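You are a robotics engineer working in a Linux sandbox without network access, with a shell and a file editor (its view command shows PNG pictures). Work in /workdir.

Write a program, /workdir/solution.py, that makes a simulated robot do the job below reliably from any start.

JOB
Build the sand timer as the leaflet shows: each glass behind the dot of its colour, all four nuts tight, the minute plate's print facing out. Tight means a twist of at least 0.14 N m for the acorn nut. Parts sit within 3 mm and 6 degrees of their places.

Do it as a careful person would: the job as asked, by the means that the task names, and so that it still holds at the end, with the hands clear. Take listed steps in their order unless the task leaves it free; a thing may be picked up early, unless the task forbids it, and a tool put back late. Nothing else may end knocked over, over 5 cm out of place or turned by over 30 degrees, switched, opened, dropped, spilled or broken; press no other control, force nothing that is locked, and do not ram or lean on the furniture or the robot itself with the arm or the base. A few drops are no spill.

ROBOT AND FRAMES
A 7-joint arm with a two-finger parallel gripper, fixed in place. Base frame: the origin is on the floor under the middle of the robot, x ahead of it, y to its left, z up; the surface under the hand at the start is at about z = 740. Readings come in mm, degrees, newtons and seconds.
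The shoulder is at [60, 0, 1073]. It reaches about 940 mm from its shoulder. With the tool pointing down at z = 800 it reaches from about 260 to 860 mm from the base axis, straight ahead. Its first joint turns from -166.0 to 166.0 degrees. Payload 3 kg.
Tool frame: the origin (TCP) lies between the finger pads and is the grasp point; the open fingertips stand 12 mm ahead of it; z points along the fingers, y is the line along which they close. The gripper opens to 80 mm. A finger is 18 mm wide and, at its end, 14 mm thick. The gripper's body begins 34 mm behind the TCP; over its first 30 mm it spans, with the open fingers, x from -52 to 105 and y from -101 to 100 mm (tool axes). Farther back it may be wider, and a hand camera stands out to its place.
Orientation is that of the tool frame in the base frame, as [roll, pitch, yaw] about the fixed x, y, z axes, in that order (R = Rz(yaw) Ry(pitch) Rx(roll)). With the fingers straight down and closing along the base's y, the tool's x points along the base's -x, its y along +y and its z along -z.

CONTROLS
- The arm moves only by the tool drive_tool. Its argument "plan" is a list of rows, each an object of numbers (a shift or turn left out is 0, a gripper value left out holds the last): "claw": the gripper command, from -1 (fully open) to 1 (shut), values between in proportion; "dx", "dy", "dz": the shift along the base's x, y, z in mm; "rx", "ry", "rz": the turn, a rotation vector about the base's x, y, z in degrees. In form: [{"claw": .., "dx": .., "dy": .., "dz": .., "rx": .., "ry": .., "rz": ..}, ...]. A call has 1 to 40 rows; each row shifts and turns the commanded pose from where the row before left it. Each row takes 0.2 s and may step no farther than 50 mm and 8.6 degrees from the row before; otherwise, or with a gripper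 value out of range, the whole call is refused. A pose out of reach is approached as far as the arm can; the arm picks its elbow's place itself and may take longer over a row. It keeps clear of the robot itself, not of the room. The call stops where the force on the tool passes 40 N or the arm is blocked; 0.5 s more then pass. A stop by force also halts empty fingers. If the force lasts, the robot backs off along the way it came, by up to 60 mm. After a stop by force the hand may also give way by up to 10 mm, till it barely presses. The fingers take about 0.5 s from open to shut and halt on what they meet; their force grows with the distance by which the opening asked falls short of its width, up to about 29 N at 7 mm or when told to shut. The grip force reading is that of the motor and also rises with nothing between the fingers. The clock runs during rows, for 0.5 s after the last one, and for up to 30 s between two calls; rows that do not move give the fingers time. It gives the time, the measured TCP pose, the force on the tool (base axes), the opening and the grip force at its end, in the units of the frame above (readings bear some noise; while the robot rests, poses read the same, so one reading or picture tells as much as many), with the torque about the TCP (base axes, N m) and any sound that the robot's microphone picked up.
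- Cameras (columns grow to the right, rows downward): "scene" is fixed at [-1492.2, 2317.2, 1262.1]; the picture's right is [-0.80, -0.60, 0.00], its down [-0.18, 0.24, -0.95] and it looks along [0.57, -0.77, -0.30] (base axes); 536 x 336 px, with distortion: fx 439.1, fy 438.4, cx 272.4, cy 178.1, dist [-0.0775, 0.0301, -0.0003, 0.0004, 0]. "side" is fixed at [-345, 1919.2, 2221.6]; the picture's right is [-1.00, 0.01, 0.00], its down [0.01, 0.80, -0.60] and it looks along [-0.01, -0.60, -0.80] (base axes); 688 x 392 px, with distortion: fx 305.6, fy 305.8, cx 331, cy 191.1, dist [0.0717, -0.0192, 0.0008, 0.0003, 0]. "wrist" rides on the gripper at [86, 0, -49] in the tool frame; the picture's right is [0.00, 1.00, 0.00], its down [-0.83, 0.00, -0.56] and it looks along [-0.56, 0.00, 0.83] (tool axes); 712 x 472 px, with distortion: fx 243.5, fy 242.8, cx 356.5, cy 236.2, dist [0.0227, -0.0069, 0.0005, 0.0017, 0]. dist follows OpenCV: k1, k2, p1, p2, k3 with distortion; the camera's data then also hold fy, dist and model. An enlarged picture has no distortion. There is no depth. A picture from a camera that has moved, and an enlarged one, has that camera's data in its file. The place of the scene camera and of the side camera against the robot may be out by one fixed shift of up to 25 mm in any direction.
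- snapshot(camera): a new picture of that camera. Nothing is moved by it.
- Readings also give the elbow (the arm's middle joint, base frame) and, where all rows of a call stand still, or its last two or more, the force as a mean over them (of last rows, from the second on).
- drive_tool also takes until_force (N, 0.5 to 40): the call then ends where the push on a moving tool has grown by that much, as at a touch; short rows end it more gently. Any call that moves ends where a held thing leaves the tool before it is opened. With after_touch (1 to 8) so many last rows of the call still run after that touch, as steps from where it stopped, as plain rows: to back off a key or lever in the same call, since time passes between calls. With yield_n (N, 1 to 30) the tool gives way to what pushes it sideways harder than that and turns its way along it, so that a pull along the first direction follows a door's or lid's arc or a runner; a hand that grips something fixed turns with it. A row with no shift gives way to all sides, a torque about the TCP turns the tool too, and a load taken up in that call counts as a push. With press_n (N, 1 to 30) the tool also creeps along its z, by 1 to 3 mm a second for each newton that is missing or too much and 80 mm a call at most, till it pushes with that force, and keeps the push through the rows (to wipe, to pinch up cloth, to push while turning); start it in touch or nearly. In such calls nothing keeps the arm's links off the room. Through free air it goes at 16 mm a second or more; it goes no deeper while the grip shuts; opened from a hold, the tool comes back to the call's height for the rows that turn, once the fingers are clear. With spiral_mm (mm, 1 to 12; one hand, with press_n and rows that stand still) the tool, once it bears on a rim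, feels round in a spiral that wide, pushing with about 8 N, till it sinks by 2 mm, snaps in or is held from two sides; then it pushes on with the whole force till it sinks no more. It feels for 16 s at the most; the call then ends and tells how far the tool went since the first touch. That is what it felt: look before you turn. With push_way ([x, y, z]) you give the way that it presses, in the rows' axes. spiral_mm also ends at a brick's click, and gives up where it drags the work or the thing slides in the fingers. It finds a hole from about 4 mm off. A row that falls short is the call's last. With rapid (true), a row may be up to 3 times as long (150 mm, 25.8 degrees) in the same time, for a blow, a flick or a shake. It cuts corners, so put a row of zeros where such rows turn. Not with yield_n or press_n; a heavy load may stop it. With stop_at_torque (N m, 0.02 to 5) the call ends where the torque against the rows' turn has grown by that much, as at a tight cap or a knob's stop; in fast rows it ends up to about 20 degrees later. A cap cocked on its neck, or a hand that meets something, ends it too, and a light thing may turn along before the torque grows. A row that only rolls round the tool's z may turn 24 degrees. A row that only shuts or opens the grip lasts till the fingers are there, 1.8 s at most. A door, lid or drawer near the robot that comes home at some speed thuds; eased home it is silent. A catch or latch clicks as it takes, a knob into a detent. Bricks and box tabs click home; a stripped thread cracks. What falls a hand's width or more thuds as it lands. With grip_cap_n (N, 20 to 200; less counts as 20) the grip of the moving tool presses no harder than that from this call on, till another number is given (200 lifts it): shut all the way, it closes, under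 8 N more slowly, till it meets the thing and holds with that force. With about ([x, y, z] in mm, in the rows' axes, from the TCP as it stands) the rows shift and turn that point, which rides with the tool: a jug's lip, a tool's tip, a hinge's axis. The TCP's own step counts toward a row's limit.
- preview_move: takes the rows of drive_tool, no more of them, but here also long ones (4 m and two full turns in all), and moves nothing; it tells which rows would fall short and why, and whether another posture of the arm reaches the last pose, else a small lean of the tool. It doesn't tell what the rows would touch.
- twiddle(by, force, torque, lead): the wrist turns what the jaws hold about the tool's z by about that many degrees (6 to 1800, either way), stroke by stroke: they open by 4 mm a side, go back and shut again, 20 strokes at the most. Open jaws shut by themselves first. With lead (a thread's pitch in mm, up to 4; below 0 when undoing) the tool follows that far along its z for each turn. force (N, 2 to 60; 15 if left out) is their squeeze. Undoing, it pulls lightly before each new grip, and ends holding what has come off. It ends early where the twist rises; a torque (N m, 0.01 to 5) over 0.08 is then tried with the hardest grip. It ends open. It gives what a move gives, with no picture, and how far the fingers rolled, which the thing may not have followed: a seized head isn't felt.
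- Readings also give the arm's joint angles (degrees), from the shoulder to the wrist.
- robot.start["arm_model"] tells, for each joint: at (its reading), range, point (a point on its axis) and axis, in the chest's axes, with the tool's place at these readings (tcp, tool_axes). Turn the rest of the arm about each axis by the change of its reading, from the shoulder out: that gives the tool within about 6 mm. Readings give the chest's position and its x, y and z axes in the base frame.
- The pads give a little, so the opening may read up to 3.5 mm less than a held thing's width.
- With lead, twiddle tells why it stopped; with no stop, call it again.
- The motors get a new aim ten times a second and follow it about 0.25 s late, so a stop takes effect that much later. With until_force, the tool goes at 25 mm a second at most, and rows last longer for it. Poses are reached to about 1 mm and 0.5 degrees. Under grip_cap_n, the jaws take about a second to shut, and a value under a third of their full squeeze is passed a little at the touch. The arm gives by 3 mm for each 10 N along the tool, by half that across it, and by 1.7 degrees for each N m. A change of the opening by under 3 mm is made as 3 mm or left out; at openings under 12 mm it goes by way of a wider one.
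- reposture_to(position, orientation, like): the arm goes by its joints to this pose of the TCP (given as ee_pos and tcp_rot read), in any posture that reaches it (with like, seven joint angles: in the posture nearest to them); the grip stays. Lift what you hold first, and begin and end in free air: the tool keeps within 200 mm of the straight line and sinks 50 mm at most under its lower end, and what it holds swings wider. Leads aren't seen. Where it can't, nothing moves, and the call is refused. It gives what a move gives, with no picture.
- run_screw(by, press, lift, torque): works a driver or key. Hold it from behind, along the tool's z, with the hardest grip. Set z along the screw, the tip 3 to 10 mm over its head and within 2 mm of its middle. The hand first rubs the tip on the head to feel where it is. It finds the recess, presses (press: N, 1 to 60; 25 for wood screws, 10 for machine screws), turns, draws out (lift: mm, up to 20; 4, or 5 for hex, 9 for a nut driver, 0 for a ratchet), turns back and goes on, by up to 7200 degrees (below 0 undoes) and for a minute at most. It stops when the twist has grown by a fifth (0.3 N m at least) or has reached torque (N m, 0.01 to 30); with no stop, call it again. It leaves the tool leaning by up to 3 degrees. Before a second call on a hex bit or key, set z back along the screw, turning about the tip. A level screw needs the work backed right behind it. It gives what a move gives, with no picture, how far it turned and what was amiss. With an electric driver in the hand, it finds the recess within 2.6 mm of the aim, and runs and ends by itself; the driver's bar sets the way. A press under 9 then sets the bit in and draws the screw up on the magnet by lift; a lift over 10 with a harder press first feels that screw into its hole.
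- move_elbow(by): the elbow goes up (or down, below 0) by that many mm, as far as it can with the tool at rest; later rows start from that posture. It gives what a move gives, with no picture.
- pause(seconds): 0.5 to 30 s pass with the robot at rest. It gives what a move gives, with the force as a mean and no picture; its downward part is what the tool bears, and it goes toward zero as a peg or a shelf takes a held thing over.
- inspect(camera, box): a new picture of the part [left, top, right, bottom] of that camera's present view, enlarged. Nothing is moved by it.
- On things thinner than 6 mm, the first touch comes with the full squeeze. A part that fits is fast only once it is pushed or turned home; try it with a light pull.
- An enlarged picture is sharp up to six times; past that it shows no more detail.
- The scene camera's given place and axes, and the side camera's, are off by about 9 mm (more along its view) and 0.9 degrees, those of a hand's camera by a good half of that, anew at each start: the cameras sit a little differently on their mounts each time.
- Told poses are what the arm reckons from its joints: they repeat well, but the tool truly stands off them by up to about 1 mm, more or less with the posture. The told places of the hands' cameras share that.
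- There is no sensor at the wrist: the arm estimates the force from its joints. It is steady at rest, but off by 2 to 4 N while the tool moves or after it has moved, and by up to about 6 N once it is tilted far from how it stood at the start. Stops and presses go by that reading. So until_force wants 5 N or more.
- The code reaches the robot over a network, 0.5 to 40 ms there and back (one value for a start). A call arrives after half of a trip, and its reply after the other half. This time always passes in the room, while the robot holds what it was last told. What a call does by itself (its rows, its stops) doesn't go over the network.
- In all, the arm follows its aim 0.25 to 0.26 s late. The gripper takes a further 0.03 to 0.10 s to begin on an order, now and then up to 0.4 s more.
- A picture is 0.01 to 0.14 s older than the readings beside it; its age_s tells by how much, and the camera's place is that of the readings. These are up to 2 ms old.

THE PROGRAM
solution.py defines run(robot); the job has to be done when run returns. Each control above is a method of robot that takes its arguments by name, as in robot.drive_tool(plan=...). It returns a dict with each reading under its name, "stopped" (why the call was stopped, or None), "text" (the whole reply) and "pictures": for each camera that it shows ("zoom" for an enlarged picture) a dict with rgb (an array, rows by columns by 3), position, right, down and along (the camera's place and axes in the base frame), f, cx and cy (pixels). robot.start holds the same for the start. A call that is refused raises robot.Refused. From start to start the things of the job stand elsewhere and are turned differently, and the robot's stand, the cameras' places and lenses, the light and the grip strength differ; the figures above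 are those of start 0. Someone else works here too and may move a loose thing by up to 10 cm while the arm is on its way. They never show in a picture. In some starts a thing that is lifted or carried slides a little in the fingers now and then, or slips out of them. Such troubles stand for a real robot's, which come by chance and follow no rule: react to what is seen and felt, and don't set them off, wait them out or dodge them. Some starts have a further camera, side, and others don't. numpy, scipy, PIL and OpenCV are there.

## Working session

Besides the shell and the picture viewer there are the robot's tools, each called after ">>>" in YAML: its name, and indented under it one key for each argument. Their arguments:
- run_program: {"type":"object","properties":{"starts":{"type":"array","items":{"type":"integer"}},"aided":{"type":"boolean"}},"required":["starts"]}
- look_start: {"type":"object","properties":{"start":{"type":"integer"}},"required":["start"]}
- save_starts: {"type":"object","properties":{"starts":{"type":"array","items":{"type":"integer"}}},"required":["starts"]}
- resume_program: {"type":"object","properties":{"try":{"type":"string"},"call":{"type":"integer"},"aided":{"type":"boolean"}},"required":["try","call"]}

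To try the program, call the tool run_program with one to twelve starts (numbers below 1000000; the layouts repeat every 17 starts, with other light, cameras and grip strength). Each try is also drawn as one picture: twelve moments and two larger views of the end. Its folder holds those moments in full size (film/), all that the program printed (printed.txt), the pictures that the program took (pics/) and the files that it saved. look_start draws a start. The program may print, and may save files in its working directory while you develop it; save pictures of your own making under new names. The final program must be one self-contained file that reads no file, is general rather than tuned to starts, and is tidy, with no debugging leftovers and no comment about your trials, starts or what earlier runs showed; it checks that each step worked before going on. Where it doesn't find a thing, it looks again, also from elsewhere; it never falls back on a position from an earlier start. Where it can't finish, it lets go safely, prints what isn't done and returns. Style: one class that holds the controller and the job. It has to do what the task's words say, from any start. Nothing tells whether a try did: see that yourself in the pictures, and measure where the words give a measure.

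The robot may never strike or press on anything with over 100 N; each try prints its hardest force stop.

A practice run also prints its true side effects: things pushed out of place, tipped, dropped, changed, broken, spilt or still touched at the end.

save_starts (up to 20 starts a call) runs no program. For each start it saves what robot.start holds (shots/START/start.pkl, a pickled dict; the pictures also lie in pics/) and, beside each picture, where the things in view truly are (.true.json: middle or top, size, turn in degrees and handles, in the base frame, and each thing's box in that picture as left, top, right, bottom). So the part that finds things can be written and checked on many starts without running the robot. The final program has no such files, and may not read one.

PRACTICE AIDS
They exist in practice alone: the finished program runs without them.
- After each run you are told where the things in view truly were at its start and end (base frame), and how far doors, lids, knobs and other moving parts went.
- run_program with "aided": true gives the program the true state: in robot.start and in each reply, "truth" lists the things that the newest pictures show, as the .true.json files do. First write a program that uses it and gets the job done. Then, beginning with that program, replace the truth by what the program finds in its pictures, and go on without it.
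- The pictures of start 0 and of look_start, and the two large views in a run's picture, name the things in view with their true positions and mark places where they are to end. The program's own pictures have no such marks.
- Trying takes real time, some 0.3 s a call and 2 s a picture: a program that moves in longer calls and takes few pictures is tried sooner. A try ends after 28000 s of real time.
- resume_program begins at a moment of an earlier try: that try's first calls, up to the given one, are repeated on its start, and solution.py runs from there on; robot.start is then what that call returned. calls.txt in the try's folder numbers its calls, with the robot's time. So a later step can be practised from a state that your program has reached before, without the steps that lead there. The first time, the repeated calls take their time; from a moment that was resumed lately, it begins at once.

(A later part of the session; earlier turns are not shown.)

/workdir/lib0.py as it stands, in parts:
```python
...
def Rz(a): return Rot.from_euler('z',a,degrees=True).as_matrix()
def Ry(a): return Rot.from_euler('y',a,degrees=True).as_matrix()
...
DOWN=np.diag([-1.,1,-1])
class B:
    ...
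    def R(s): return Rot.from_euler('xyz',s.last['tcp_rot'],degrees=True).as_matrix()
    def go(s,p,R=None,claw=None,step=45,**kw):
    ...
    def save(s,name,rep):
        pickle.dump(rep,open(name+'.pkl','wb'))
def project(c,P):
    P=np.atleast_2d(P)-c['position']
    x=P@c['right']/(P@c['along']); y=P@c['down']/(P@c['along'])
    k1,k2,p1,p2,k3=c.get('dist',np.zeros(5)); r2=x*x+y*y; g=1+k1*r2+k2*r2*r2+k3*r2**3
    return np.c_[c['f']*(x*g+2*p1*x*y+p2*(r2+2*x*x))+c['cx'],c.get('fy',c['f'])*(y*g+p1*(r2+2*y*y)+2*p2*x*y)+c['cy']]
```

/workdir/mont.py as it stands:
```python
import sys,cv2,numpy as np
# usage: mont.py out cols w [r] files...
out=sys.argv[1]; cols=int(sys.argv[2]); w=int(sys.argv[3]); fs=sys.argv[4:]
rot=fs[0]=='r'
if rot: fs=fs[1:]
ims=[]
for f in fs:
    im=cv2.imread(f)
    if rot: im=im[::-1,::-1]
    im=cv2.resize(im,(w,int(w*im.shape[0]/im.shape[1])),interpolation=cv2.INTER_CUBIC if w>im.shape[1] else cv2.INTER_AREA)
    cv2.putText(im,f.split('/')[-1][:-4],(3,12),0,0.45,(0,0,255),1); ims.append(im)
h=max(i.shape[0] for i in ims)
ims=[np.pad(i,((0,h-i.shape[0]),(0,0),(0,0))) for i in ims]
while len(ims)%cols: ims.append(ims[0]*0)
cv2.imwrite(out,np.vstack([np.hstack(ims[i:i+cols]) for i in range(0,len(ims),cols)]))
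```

View /workdir/v/a.png

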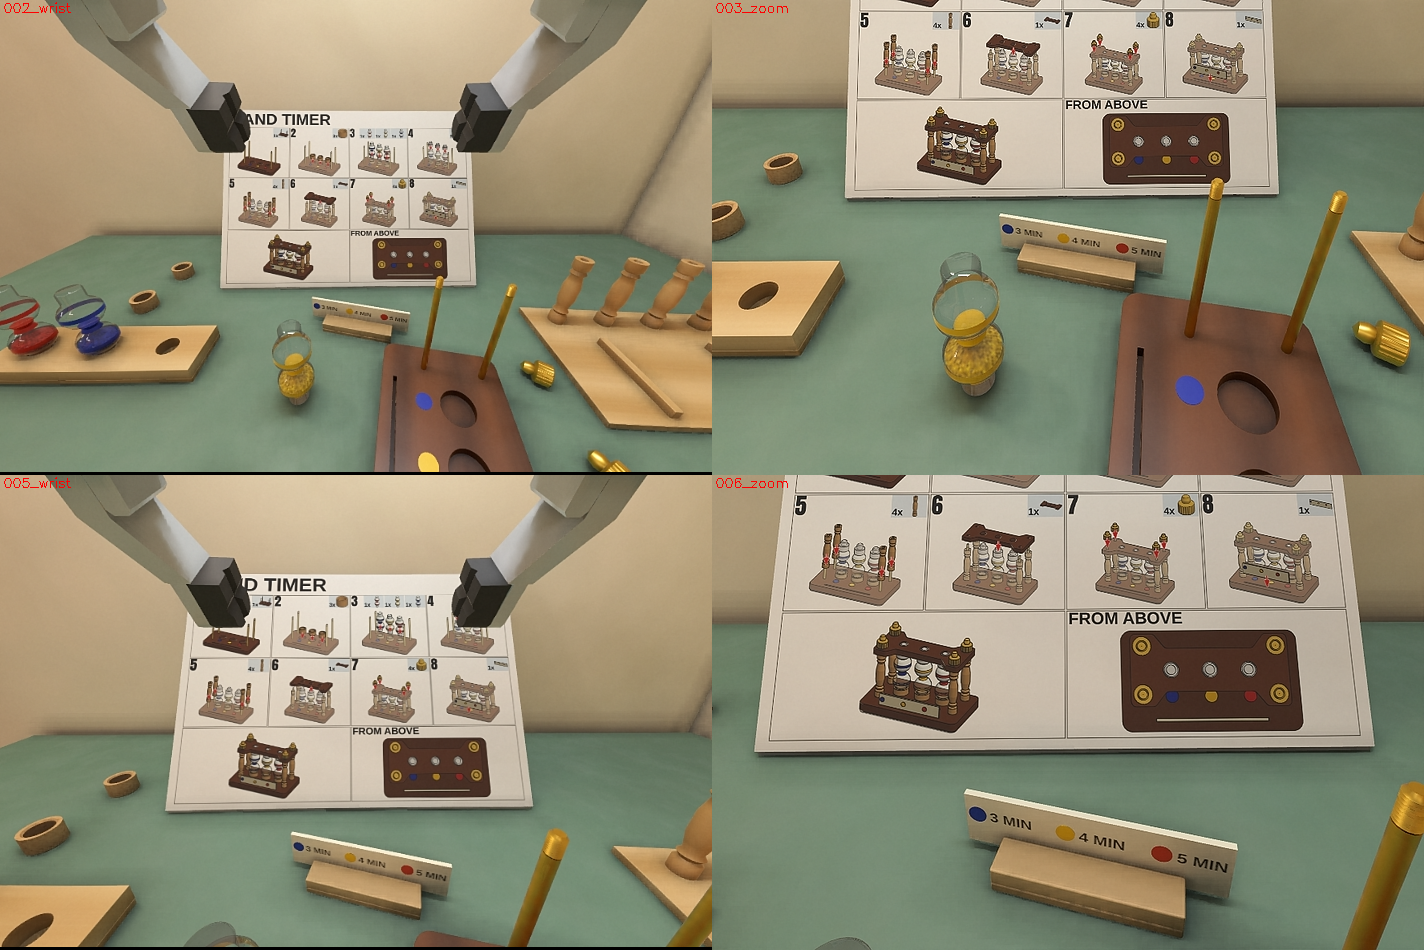

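View /workdir/v/b.png

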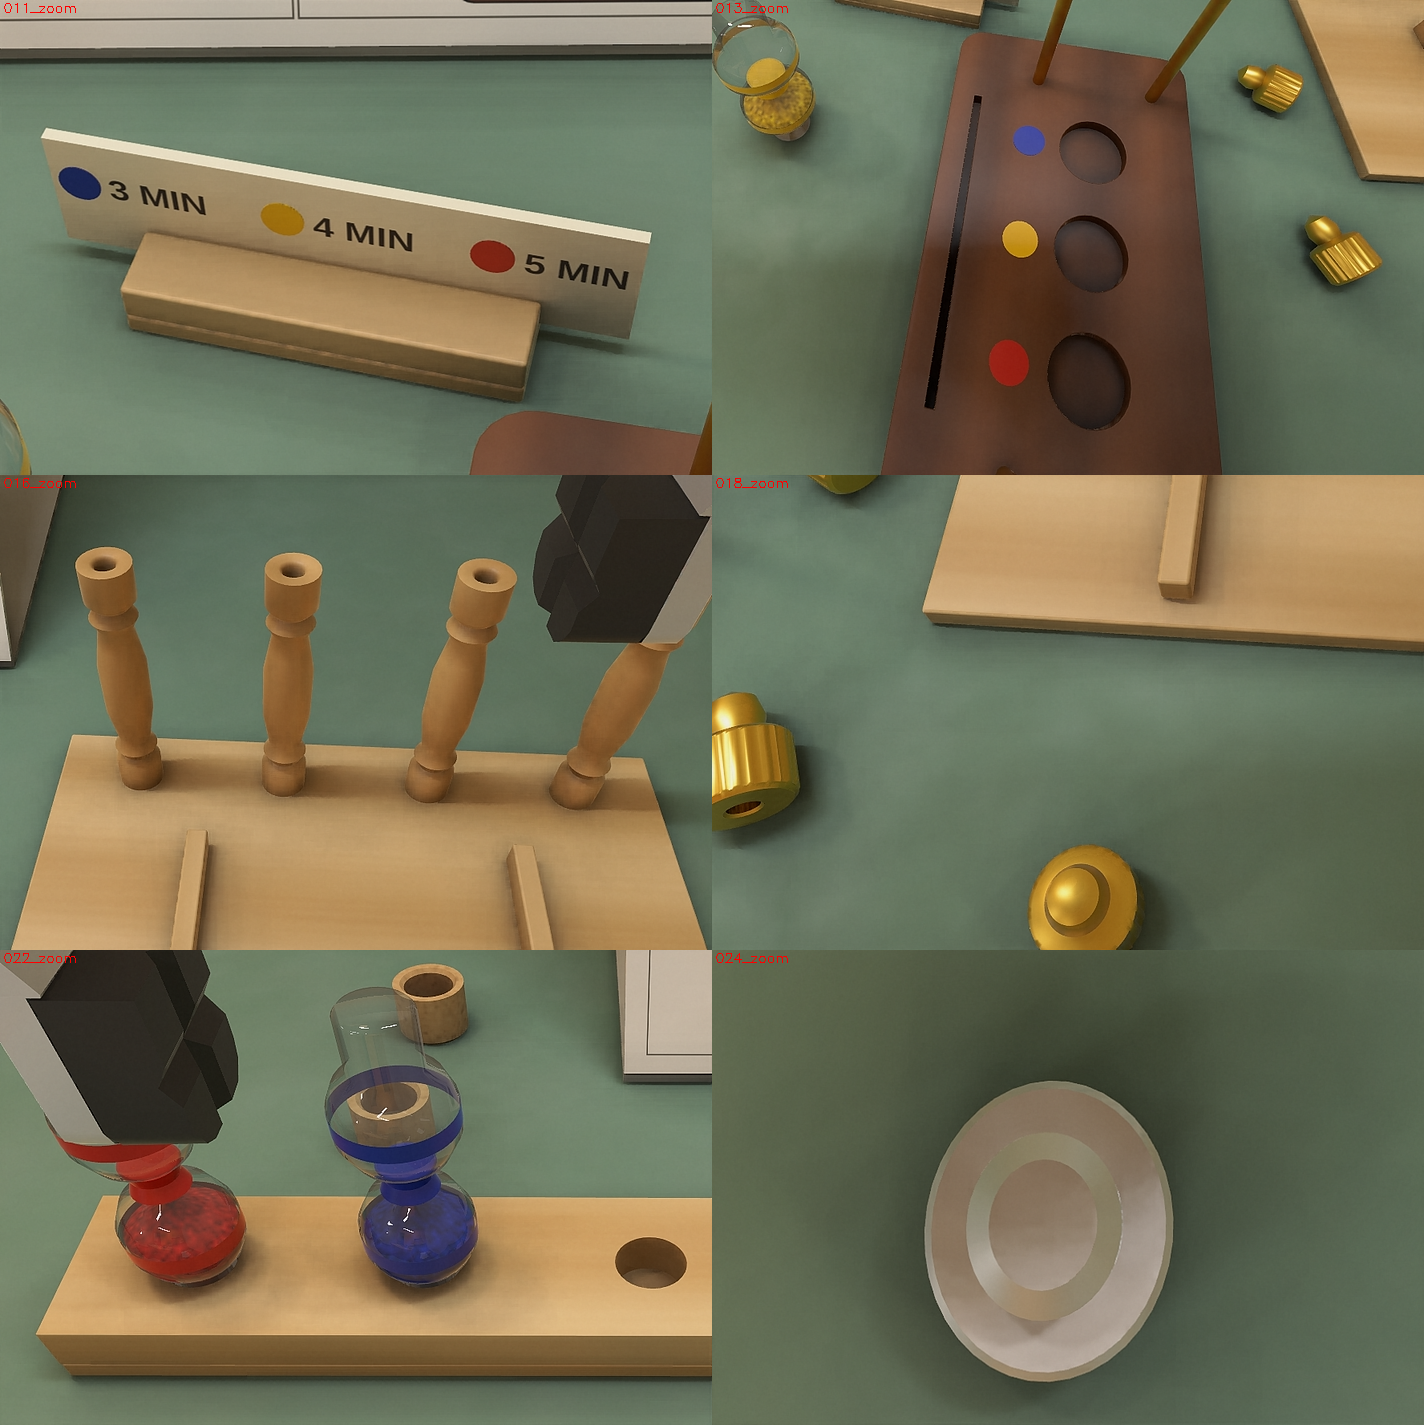

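```bash
cd /workdir; cat lib0.py > solution.py; cat >> solution.py <<'EOF'
def run(robot):
    b=B(robot)
    def zoom(P,h,name):
        c=robot.snapshot(camera='wrist')['pictures']['wrist']
        u,v=project(c,P)[0]
        r=robot.inspect(camera='wrist',box=[int(u-1.5*h),int(v-h),int(u+1.5*h),int(v+h)])
        b.save(name,r)
        print(name,[t for t in r.get('truth',[]) if 'nut' in t['name'] or 'spindle' not in t['name']])
    b.go([600,20,1000],Ry(-30)@DOWN)
    b.go([760,30,1000],Ry(-35)@DOWN)
    robot.snapshot(camera='wrist')
    b.go([760,30,1000],Ry(-45)@DOWN)
    robot.snapshot(camera='wrist')
    for box in ([190,150,370,270],[340,150,520,270],[190,220,370,340],[340,220,520,340],[190,80,370,200],[340,80,520,200]):
        robot.inspect(camera='wrist',box=box)
    b.go([500,20,1000],Ry(-30)@DOWN)
    b.go([500,200,900],Ry(-30)@DOWN)
    b.go([500,200,820],Ry(-30)@DOWN)
    zoom([518,261,753],50,'cap')
    zoom([575,134,753],50,'cork')
    zoom([660,74,787],60,'yellow')
    zoom([705,300,787],60,'blue')
    zoom([591,-55,808],110,'base')
    b.go([500,200,1000],Ry(-30)@DOWN)
    b.go([500,-300,1000],Ry(-30)@DOWN)
    b.go([540,-300,830],Ry(-30)@DOWN)
    zoom([748,-317,796],50,'spindle')
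    zoom([640,-190,750],40,'nut1')
    zoom([570,-260,750],40,'nut2')
    b.go([540,-300,1000],Ry(-30)@DOWN)
    b.go([540,-300,950],Ry(30)@DOWN)
    zoom([470,-298,746],130,'top')
EOF
```

```text
(no output)
```

>>> run_program:
  starts: [0]
  aided: true

```text
start 0: the program crashed; ended at 10 s after 24 calls; force stops 0; side effects: none; picture: runs/003_start0/film.png
truly, at the start (base frame, mm): timer base middle [591.0, -55.0, 808.0], turned 169.0 degrees; cork seat middle [575.0, 134.0, 750.0], turned 59.0 degrees; blue sand glass middle [705.0, 300.0, 793.0], turned 90.0 degrees; steel cap middle [424.0, 133.0, 753.0], turned -48.0 degrees; cork seat middle [870.0, 317.0, 750.0], turned 102.0 degrees; yellow sand glass middle [660.0, 74.0, 787.0], turned 147.0 degrees; steel cap middle [518.0, 261.0, 753.0], turned -25.0 degrees; cork seat middle [791.0, 323.0, 750.0], turned 147.0 degrees; red sand glass middle [705.0, 370.0, 793.0], turned 90.0 degrees; steel cap middle [498.0, 351.0, 753.0], turned -31.0 degrees; spindle middle [752.0, -257.0, 796.0], turned 86.0 degrees; spindle middle [748.0, -317.0, 796.0], turned 86.0 degrees; spindle middle [744.0, -376.0, 796.0], turned 86.0 degrees; spindle middle [740.0, -436.0, 796.0], turned 86.0 degrees; timer top middle [470.0, -298.0, 746.0], turned 94.0 degrees; minute plate middle [750.0, 11.0, 761.0], turned -104.0 degrees
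truly, at the end (base frame, mm): timer base middle [591.0, -55.0, 808.0], turned 169.0 degrees; cork seat middle [575.0, 134.0, 750.0], turned 59.0 degrees; blue sand glass middle [705.0, 300.0, 793.0], turned 90.0 degrees; steel cap middle [424.0, 133.0, 753.0], turned -48.0 degrees; cork seat middle [870.0, 317.0, 750.0], turned 102.0 degrees; yellow sand glass middle [660.0, 74.0, 787.0], turned 147.0 degrees; steel cap middle [518.0, 261.0, 753.0], turned -25.0 degrees; cork seat middle [791.0, 323.0, 750.0], turned 147.0 degrees; red sand glass middle [705.0, 370.0, 793.0], turned 90.0 degrees; steel cap middle [498.0, 351.0, 753.0], turned -31.0 degrees; spindle middle [752.0, -257.0, 796.0], turned 86.0 degrees; spindle middle [748.0, -317.0, 796.0], turned 86.0 degrees; spindle middle [744.0, -376.0, 796.0], turned 86.0 degrees; spindle middle [740.0, -436.0, 796.0], turned 86.0 degrees; timer top middle [470.0, -298.0, 746.0], turned 94.0 degrees; minute plate middle [750.0, 11.0, 761.0], turned -104.0 degrees
e': [130.0, 3.0, 32.0], 'yaw': -104.0, 'tilt': 0, 'foot_top_z': [745.0, 777.0]}]
blue [{'name': 'timer base', 'centre': [591.0, -55.0, 808.0], 'size': [210.0, 116.0, 137.0], 'yaw': 169.0, 'tilt': 0, 'foot_top_z': [740.0, 877.0]}, {'name': 'cork seat', 'centre': [575.0, 134.0, 750.0], 'size': [30.0, 30.0, 20.0], 'yaw': 59.0, 'tilt': 0, 'foot_top_z': [740.0, 760.0]}, {'name': 'blue sand glass', 'centre': [705.0, 300.0, 793.0], 'size': [34.0, 34.0, 95.0], 'yaw': 90.0, 'tilt': 0, 'foot_top_z': [746.0, 841.0]}, {'name': 'steel cap', 'centre': [424.0, 133.0, 753.0], 'size': [27.0, 27.0, 27.0], 'yaw': -48.0, 'tilt': 0, 'foot_top_z': [740.0, 767.0]}, {'name': 'cork seat', 'centre': [870.0, 317.0, 750.0], 'size': [30.0, 30.0, 20.0], 'yaw': 102.0, 'tilt': 0, 'foot_top_z':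 [740.0, 760.0]}, {'name': 'yellow sand glass', 'centre': [660.0, 74.0, 787.0], 'size': [34.0, 34.0, 95.0], 'yaw': 147.0, 'tilt': 0, 'foot_top_z': [740.0, 835.0]}, {'name': 'steel cap', 'centre': [518.0, 261.0, 753.0], 'size': [27.0, 27.0, 27.0], 'yaw': -25.0, 'tilt': 0, 'foot_top_z': [740.0, 767.0]}, {'name': 'cork seat', 'centre': [791.0, 323.0, 750.0], 'size': [30.0, 30.0, 20.0], 'yaw': 147.0, 'tilt': 0, 'foot_top_z': [740.0, 760.0]}, {'name': 'red sand glass', 'centre': [705.0, 370.0, 793.0], 'size': [34.0, 34.0, 95.0], 'yaw': 90.0, 'tilt': 0, 'foot_top_z': [746.0, 841.0]}, {'name': 'steel cap', 'centre': [498.0, 351.0, 753.0], 'size': [27.0, 27.0, 27.0], 'yaw': -31.0, 'tilt': 0, 'foot_top_z': [740.0, 767.0]}, {'name': 'timer top', 'centre': [470.0, -298.0, 746.0], 'size': [188.0, 84.0, 12.0], 'yaw': 94.0, 'tilt': 0, 'foot_top_z': [740.0, 752.0]}, {'name': 'minute plate', 'centre': [750.0, 11.0, 761.0], 'size': [130.0, 3.0, 32.0], 'yaw': -104.0, 'tilt': 0, 'foot_top_z': [745.0, 777.0]}]
Traceback (most recent call last):
  File "solution.py", line 52, in run
    zoom([591,-55,808],110,'base')
    ~~~~^^^^^^^^^^^^^^^^^^^^^^^^^^
  File "solution.py", line 35, in zoom
    r=robot.inspect(camera='wrist',box=[int(u-1.5*h),int(v-h),int(u+1.5*h),int(v+h)])
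Refused: -163 is not a number from 0 to 712
```

```bash
cd /workdir; P=runs/003_start0/pics; ls $P | grep png | tr '\n' ' '; python3 mont.py v/a.png 2 712 r $P/005_wrist.png $P/006_zoom.png $P/007_zoom.png $P/008_zoom.png $P/009_zoom.png $P/010_zoom.png;  python3 mont.py v/b.png 2 712 r $P/016_zoom.png $P/018_zoom.png $P/020_zoom.png $P/022_zoom.png
```

```text
000_scene.png 000_side.png 000_wrist.png 003_wrist.png 005_wrist.png 006_zoom.png 007_zoom.png 008_zoom.png 009_zoom.png 010_zoom.png 011_zoom.png 016_wrist.png 017_zoom.png 018_wrist.png 019_zoom.png 020_wrist.png 021_zoom.png 022_wrist.png 023_zoom.png 024_wrist.png [ WARN:0@0.007] global loadsave.cpp:275 findDecoder imread_('runs/003_start0/pics/016_zoom.png'): can't open/read file: check file path/integrity
Traceback (most recent call last):
  File "/workdir/mont.py", line 9, in <module>
    if rot: im=im[::-1,::-1]
               ~~^^^^^^^^^^^
TypeError: 'NoneType' object is not subscriptable
```

View /workdir/v/a.png

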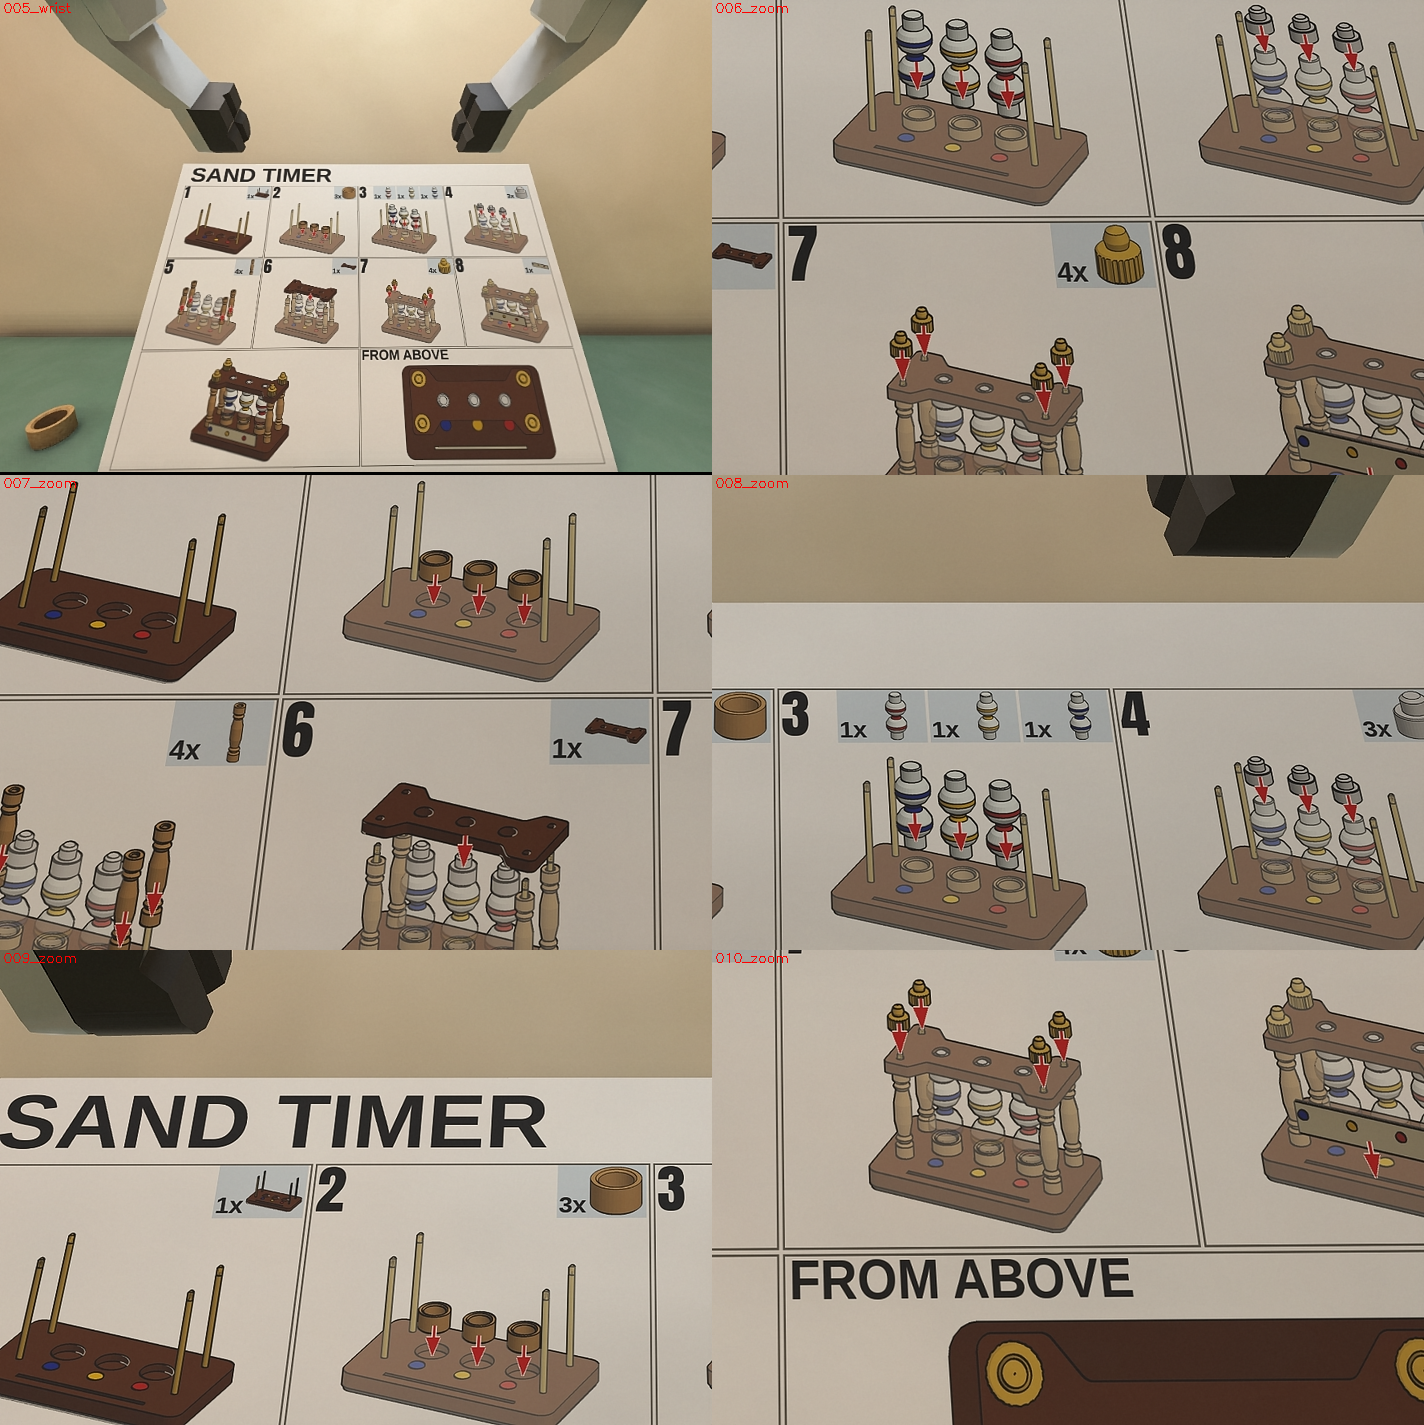

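```bash
cd /workdir; P=runs/003_start0/pics; python3 mont.py v/b.png 2 712 r $P/017_zoom.png $P/019_zoom.png $P/021_zoom.png $P/023_zoom.png $P/024_wrist.png $P/011_zoom.png
```

```text
(no output)
```

View /workdir/v/b.png

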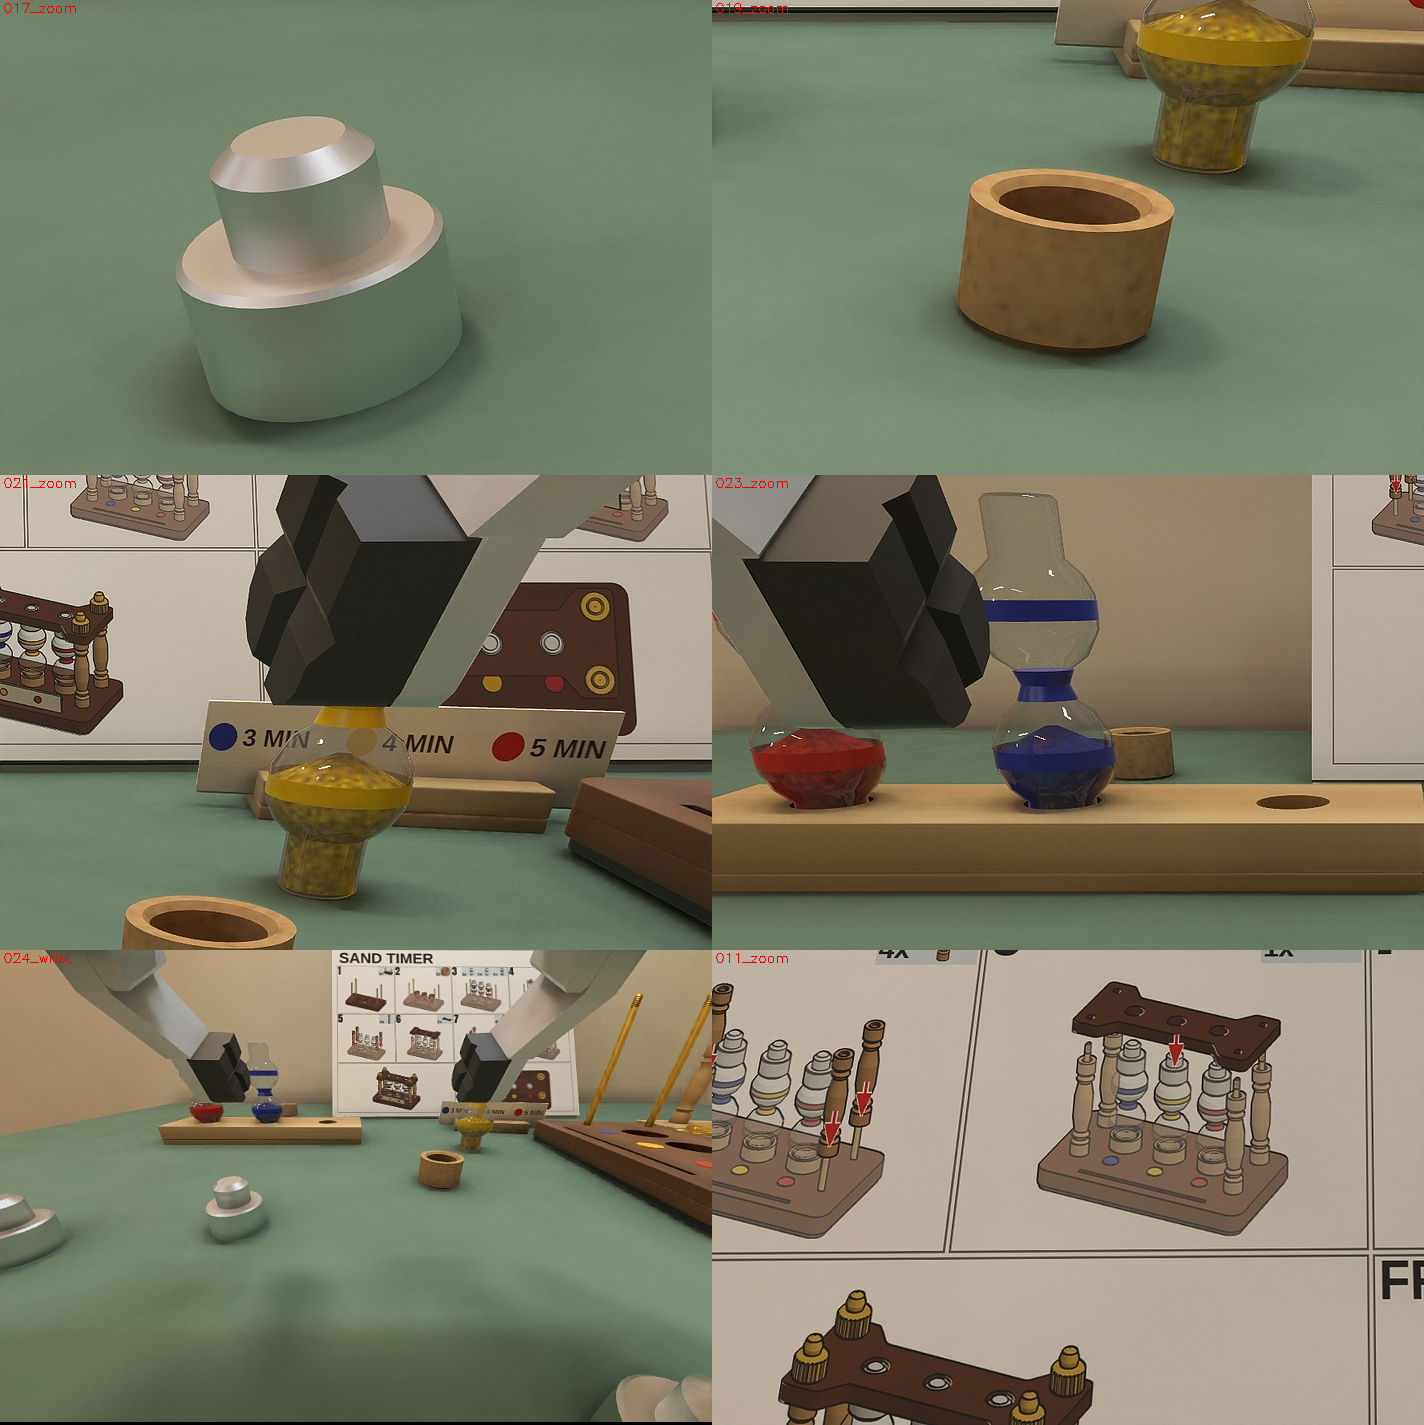

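```bash
cd /workdir; cat >> lib0.py <<'EOF'
def zoomat(robot,cam,c,P,h,asp=1.5):
    u,v=project(c,P)[0]; H,W=c['rgb'].shape[:2]
    u=np.clip(u,asp*h,W-asp*h); v=np.clip(v,h,H-h)
    return robot.inspect(camera=cam,box=[int(u-asp*h),int(v-h),int(u+asp*h),int(v+h)])
def camof(b):
    c=dict(b.r.start['pictures']['wrist'])
    R0=Rot.from_euler('xyz',b.r.start['tcp_rot'],degrees=True).as_matrix(); M=b.R@R0.T
    c['position']=b.p+M@(c['position']-b.r.start['ee_pos'])
    for k in ('right','down','along'): c[k]=M@c[k]
    return c
EOF
cat lib0.py > solution.py; cat >> solution.py <<'EOF'
def run(robot):
    b=B(robot)
    def zoom(P,h,name):
        r=zoomat(robot,'wrist',camof(b),P,h)
        b.save(name,r)
        print(name,[t for t in r.get('truth',[]) if 'nut' in t['name'] or 'block' in t['name']])
    sc=robot.start['pictures']['scene']
    b.go([300,300,1200],DOWN)
    for yaw in (36.5,126.5):
        b.go([300,450,1150],Rz(yaw)@DOWN)
        b.save('hand%d'%yaw,zoomat(robot,'scene',sc,b.p+[0,0,80],32))
        print(b.last['text'])
    b.go([300,300,1200],DOWN)
    b.go([500,-300,1000],Ry(-30)@DOWN)
    b.go([540,-300,830],Ry(-30)@DOWN)
    zoom([748,-317,796],60,'spindle')
    zoom([640,-190,750],40,'nut1')
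    zoom([570,-260,750],40,'nut2')
    zoom([570,-180,750],40,'nut3')
    b.go([540,-300,1000],Ry(-30)@DOWN)
    b.go([560,-300,950],Ry(30)@DOWN)
    zoom([470,-298,746],110,'top')
    b.go([690,-55,1000],Ry(30)@DOWN)
    zoom([591,-55,790],130,'base')
    b.go([591,100,1000],Rz(-90)@DOWN)
    b.go([591,100,900],Rz(-90)@Ry(-20)@DOWN)
    zoom([591,-55,808],130,'base2')
    zoom([670,-50,860],40,'rod')
EOF
```

```text
(no output)
```

>>> run_program:
  starts: [0]
  aided: true

```text
start 0: the program ran to its end; ended at 28 s after 21 calls; force stops 0; side effects: none; picture: runs/004_start0/film.png
truly, at the start (base frame, mm): timer base middle [591.0, -55.0, 808.0], turned 169.0 degrees; cork seat middle [575.0, 134.0, 750.0], turned 59.0 degrees; blue sand glass middle [705.0, 300.0, 793.0], turned 90.0 degrees; steel cap middle [424.0, 133.0, 753.0], turned -48.0 degrees; cork seat middle [870.0, 317.0, 750.0], turned 102.0 degrees; yellow sand glass middle [660.0, 74.0, 787.0], turned 147.0 degrees; steel cap middle [518.0, 261.0, 753.0], turned -25.0 degrees; cork seat middle [791.0, 323.0, 750.0], turned 147.0 degrees; red sand glass middle [705.0, 370.0, 793.0], turned 90.0 degrees; steel cap middle [498.0, 351.0, 753.0], turned -31.0 degrees; spindle middle [752.0, -257.0, 796.0], turned 86.0 degrees; spindle middle [748.0, -317.0, 796.0], turned 86.0 degrees; spindle middle [744.0, -376.0, 796.0], turned 86.0 degrees; spindle middle [740.0, -436.0, 796.0], turned 86.0 degrees; timer top middle [470.0, -298.0, 746.0], turned 94.0 degrees; minute plate middle [750.0, 11.0, 761.0], turned -104.0 degrees
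truly, at the end (base frame, mm): timer base middle [591.0, -55.0, 808.0], turned 169.0 degrees; cork seat middle [575.0, 134.0, 750.0], turned 59.0 degrees; blue sand glass middle [705.0, 300.0, 793.0], turned 90.0 degrees; steel cap middle [424.0, 133.0, 753.0], turned -48.0 degrees; cork seat middle [870.0, 317.0, 750.0], turned 102.0 degrees; yellow sand glass middle [660.0, 74.0, 787.0], turned 147.0 degrees; cork seat middle [791.0, 323.0, 750.0], turned 147.0 degrees; red sand glass middle [705.0, 370.0, 793.0], turned 90.0 degrees; spindle middle [752.0, -257.0, 796.0], turned 86.0 degrees; spindle middle [748.0, -317.0, 796.0], turned 86.0 degrees; spindle middle [744.0, -376.0, 796.0], turned 86.0 degrees; spindle middle [740.0, -436.0, 796.0], turned 86.0 degrees; timer top middle [470.0, -298.0, 746.0], turned 94.0 degrees; minute plate middle [750.0, 11.0, 761.0], turned -104.0 degrees; acorn nut middle [594.0, -179.0, 750.0], turned 113.0 degrees; acorn nut middle [678.0, -178.0, 750.0], turned 147.0 degrees
 -> [299.0, 449.8, 1150.4] [179.8, -0.1, -53.5] None [1.1, -0.4, -0.1] 80.0 7.5 []
time: 7.5
ee_pos: [299.0, 449.8, 1150.4]
tcp_rot: [179.8, -0.1, -53.5]
ft_force: [1.1, -0.4, -0.1]
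moment: [0.04, 0.27, -0.13]
finger_gap: 80.0
grasp_force: 0.0
joint angles: [43.3, -9.6, 17.5, 117.2, 3.0, 72.2, -66.9]
elbow: [61.2, 35.0, 1398.0]
joints allow a turn about the tool's z of: [190.0, -140.0]
chest position: [0.1, -0.0, 1073.1]
chest axes: [[1.0, 0.0, 0.0], [0.0, 1.0, -0.0001], [0.0, 0.0001, 1.0]]
go [ 300  300 1200] -> [301.1, 299.3, 1200.2] [179.8, 0.2, 179.7] None [0.8, -1.2, 1.0] 80.0 11.3 []
go [ 500 -300 1000] -> [499.6, -300.8, 1000.6] [-179.7, 29.8, -180.0] None [0.9, 0.2, 0.3] 80.0 14.9 []
go [ 540 -300  830] -> [541.1, -300.2, 830.1] [179.9, 30.1, -179.8] None [1.6, -0.2, 0.0] 80.0 16.4 []
spindle [{'name': 'minute plate', 'centre': [750.0, 11.0, 761.0], 'size': [130.0, 3.0, 32.0], 'yaw': -104.0, 'tilt': 0, 'foot_top_z': [745.0, 777.0]}]
nut1 [{'name': 'minute plate', 'centre': [750.0, 11.0, 761.0], 'size': [130.0, 3.0, 32.0], 'yaw': -104.0, 'tilt': 0, 'foot_top_z': [745.0, 777.0]}]
nut2 [{'name': 'minute plate', 'centre': [750.0, 11.0, 761.0], 'size': [130.0, 3.0, 32.0], 'yaw': -104.0, 'tilt': 0, 'foot_top_z': [745.0, 777.0]}]
nut3 [{'name': 'minute plate', 'centre': [750.0, 11.0, 761.0], 'size': [130.0, 3.0, 32.0], 'yaw': -104.0, 'tilt': 0, 'foot_top_z': [745.0, 777.0]}]
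go [ 540 -300 1000] -> [539.3, -300.1, 999.3] [-179.7, 30.2, -180.0] None [0.8, -0.4, 0.7] 80.0 17.8 []
go [ 560 -300  950] -> [559.8, -300.7, 950.3] [-179.7, -30.2, 179.9] None [-0.5, -0.1, -0.5] 80.0 20.0 []
top [{'name': 'minute plate', 'centre': [750.0, 11.0, 761.0], 'size': [130.0, 3.0, 32.0], 'yaw': -104.0, 'tilt': 0, 'foot_top_z': [745.0, 777.0]}]
go [ 690  -55 1000] -> [690.9, -54.8, 1000.0] [179.4, -30.0, -179.7] None [-0.7, -0.4, -0.1] 80.0 22.7 []
base [{'name': 'minute plate', 'centre': [750.0, 11.0, 761.0], 'size': [130.0, 3.0, 32.0], 'yaw': -104.0, 'tilt': 0, 'foot_top_z': [745.0, 777.0]}]
go [ 591  100 1000] -> [590.4, 99.6, 999.8] [179.9, 0.2, 90.0] None [0.4, -0.1, 0.6] 80.0 25.7 []
go [591 100 900] -> [591.5, 99.7, 941.3] [-179.8, 11.6, 90.1] None [0.2, 0.5, 0.0] 80.0 27.6 []
base2 [{'name': 'minute plate', 'centre': [750.0, 11.0, 761.0], 'size': [130.0, 3.0, 32.0], 'yaw': -104.0, 'tilt': 0, 'foot_top_z': [745.0, 777.0]}]
rod [{'name': 'minute plate', 'centre': [750.0, 11.0, 761.0], 'size': [130.0, 3.0, 32.0], 'yaw': -104.0, 'tilt': 0, 'foot_top_z': [745.0, 777.0]}]
```

```bash
cd /workdir; P=runs/004_start0/pics; F=($(ls $P/*zoom.png)); python3 mont.py v/a.png 2 712 ${F[0]} ${F[1]};  python3 mont.py v/b.png 2 712 r ${F[@]:2:8}
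```

```text
(no output)
```

View /workdir/v/a.png

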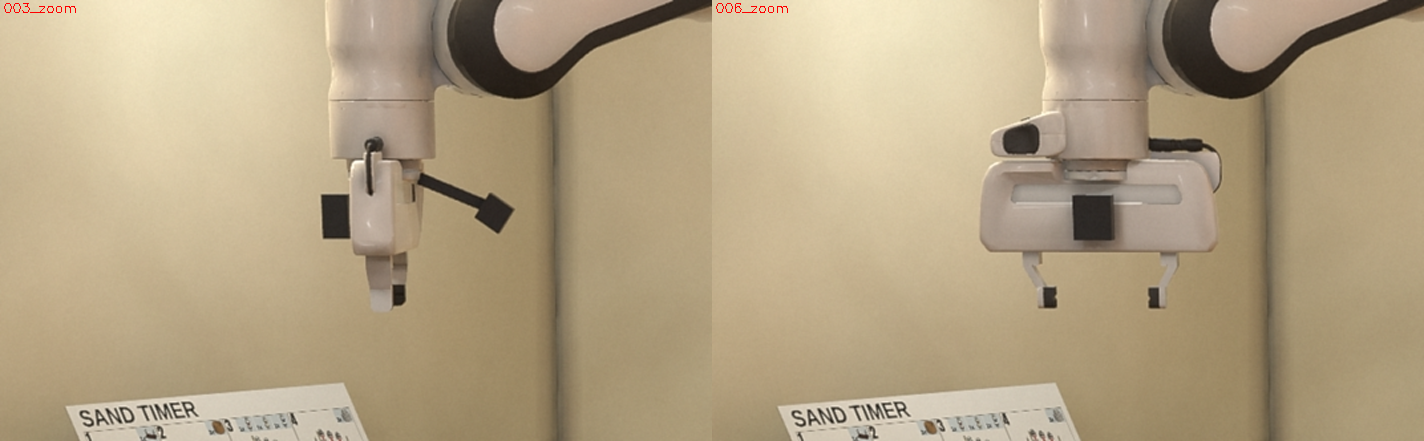

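View /workdir/v/b.png

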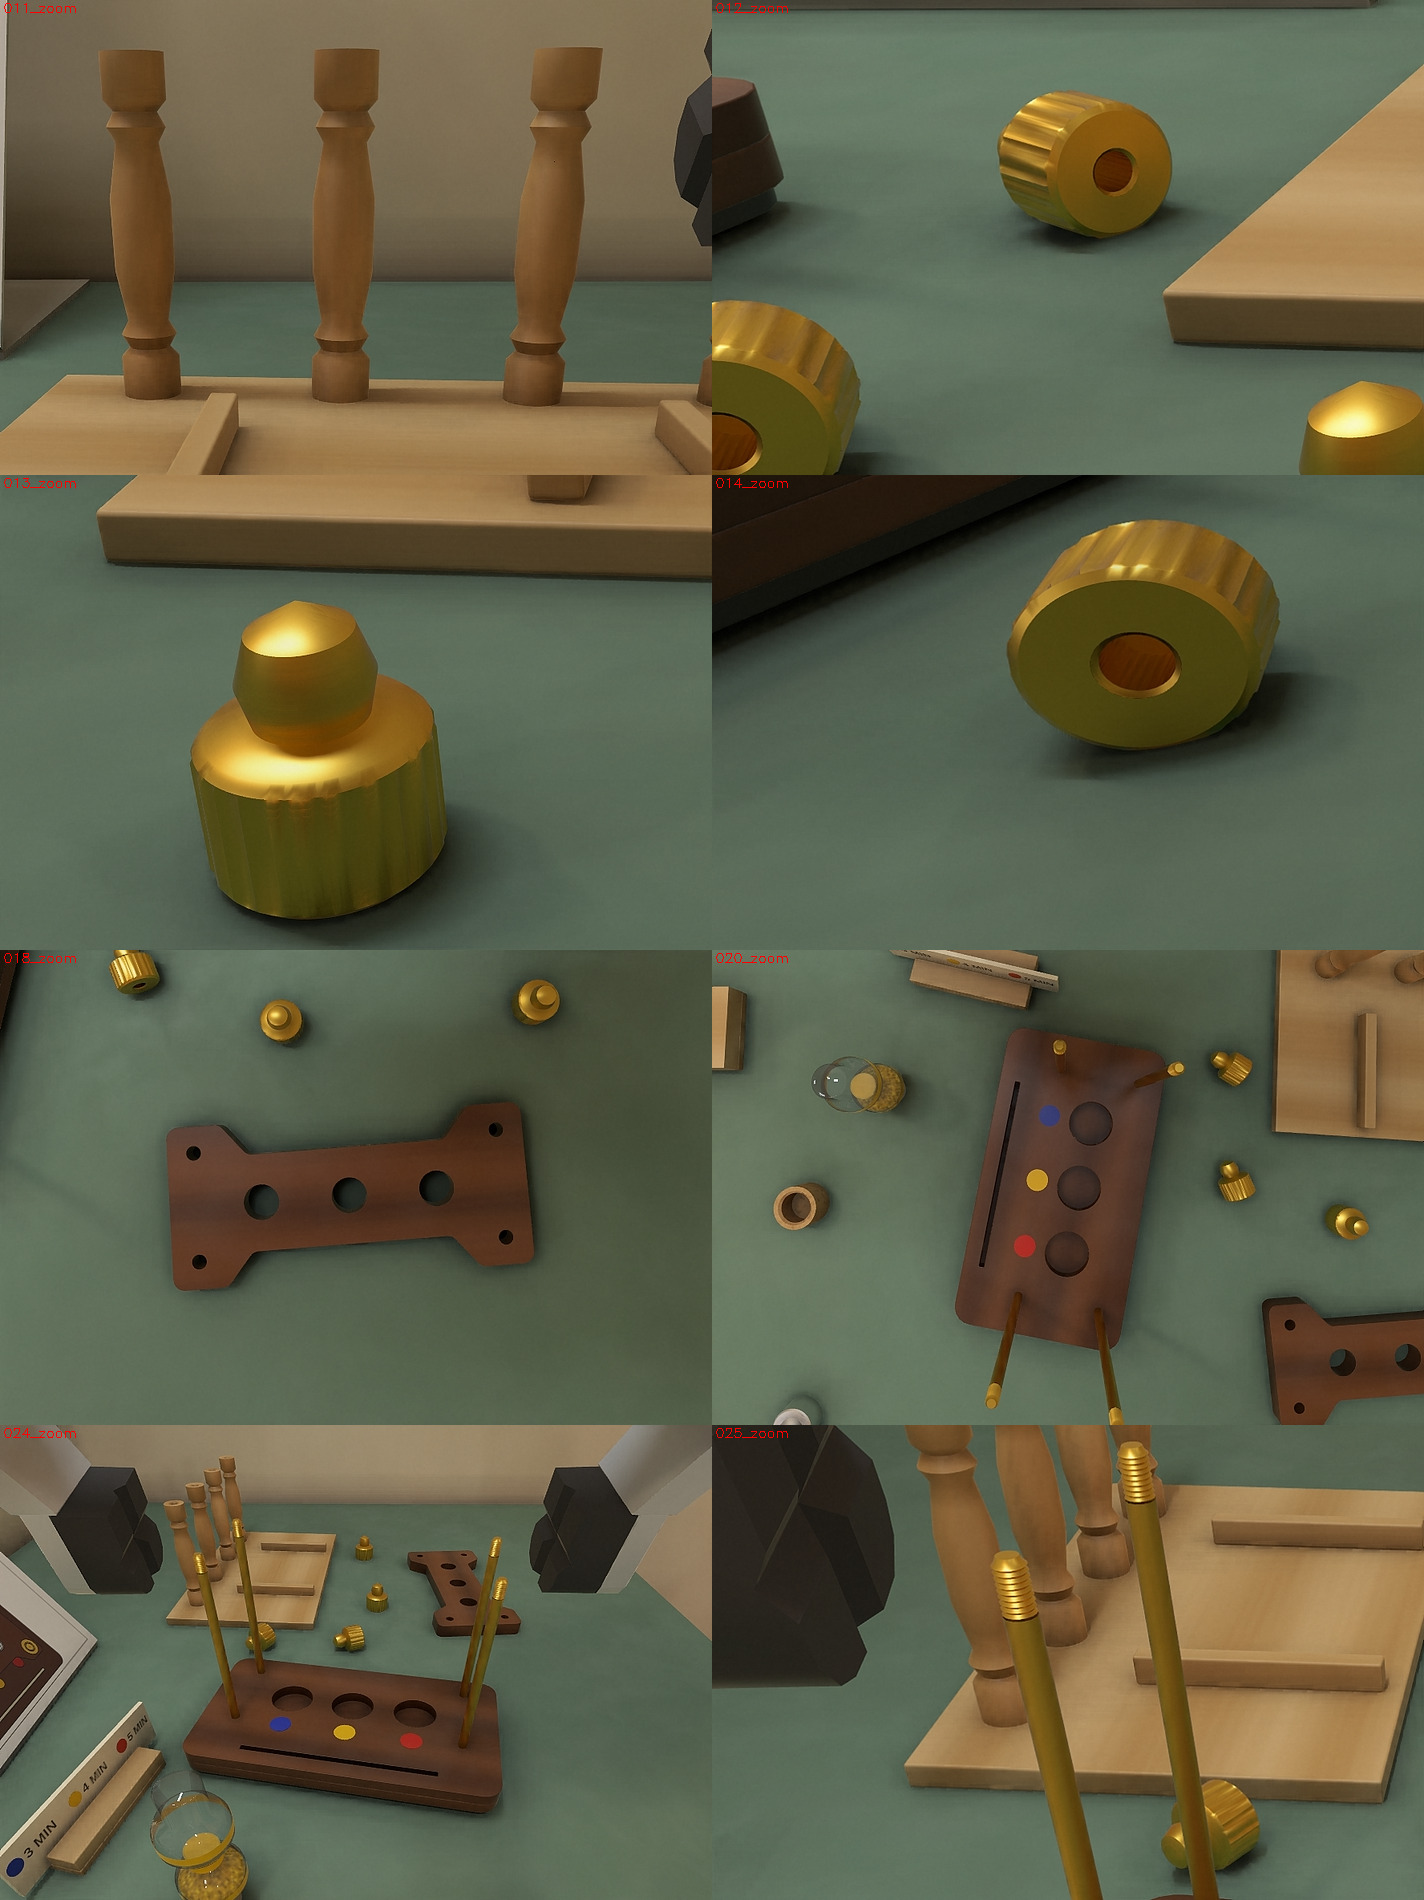

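```bash
cd /workdir; cat lib0.py > solution.py; cat >> solution.py <<'EOF'
import time
def run(robot):
    b=B(robot)
    def show(tag):
        l=b.last; print(tag,l['time'],l['ee_pos'],l['tcp_rot'],l['ft_force'],l['joint angles'])
    t=time.time()
    b.go([600,100,950],DOWN)
    for i in range(3):
        b.last=robot.pause(seconds=0.5); show('pause')
    for i in range(2):
        b.last=robot.drive_tool(plan=[{'dx':0}]); show('zero')
    for i in range(3):
        b.go([600,100,950],DOWN)
    for i in range(5):
        b.last=robot.drive_tool(plan=[{'dx':0.2}]); show('dx.2')
    for i in range(5):
        b.last=robot.drive_tool(plan=[{'dy':-0.5}]); show('dy-.5')
    for i in range(4):
        b.last=robot.drive_tool(plan=[{'rx':0.2}]); show('rx.2')
    print('real',time.time()-t); t=time.time()
    r=robot.preview_move(plan=[{'dx':250,'dz':-100},{'dx':50}]); print(r)
    r=robot.preview_move(plan=[{'dx':50,'dz':-10},{'rz':170}]); print(r)
    r=robot.preview_move(plan=[{'dx':50,'dz':-10},{'rz':-170}]); print(r)
    print('real',time.time()-t); t=time.time()
    b.last=robot.reposture_to(position=[600,100,950],orientation=[180,0,0],like=[10,0,0,130,0,50,-170]); show('repost'); print(b.last['text'])
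    b.last=robot.reposture_to(position=[600,100,950],orientation=[180,0,180],like=[40,0,-30,130,0,50,10]); show('repost')
    b.go([600,100,900],DOWN); show('')
    b.go([700,200,950],DOWN); show('')
    b.go([500,-200,950],DOWN); show('')
    print('real',time.time()-t); t=time.time()
    r=robot.inspect(camera='wrist',box=[0,0,712,472]); print(r['text'],{k:(v if k!='rgb' else v.shape) for k,v in r['pictures']['zoom'].items()})
    r=robot.inspect(camera='wrist',box=[100.5,100,300,300]); print(r['text'],{k:(v if k!='rgb' else v.shape) for k,v in r['pictures']['zoom'].items()})
    r=robot.inspect(camera='wrist',box=[100,100,140,130]); print(r['text'],{k:(v if k!='rgb' else v.shape) for k,v in r['pictures']['zoom'].items()},r.keys())
    print('real',time.time()-t); t=time.time()
    for c in (0,0.5,0.9,1,-1):
        b.last=robot.drive_tool(plan=[{'claw':c}]); print(c,b.last['time'],b.last['finger_gap'],b.last['grasp_force'])
        zoomat(robot,'wrist',camof(b),b.p,100)
EOF
```

```text
(no output)
```

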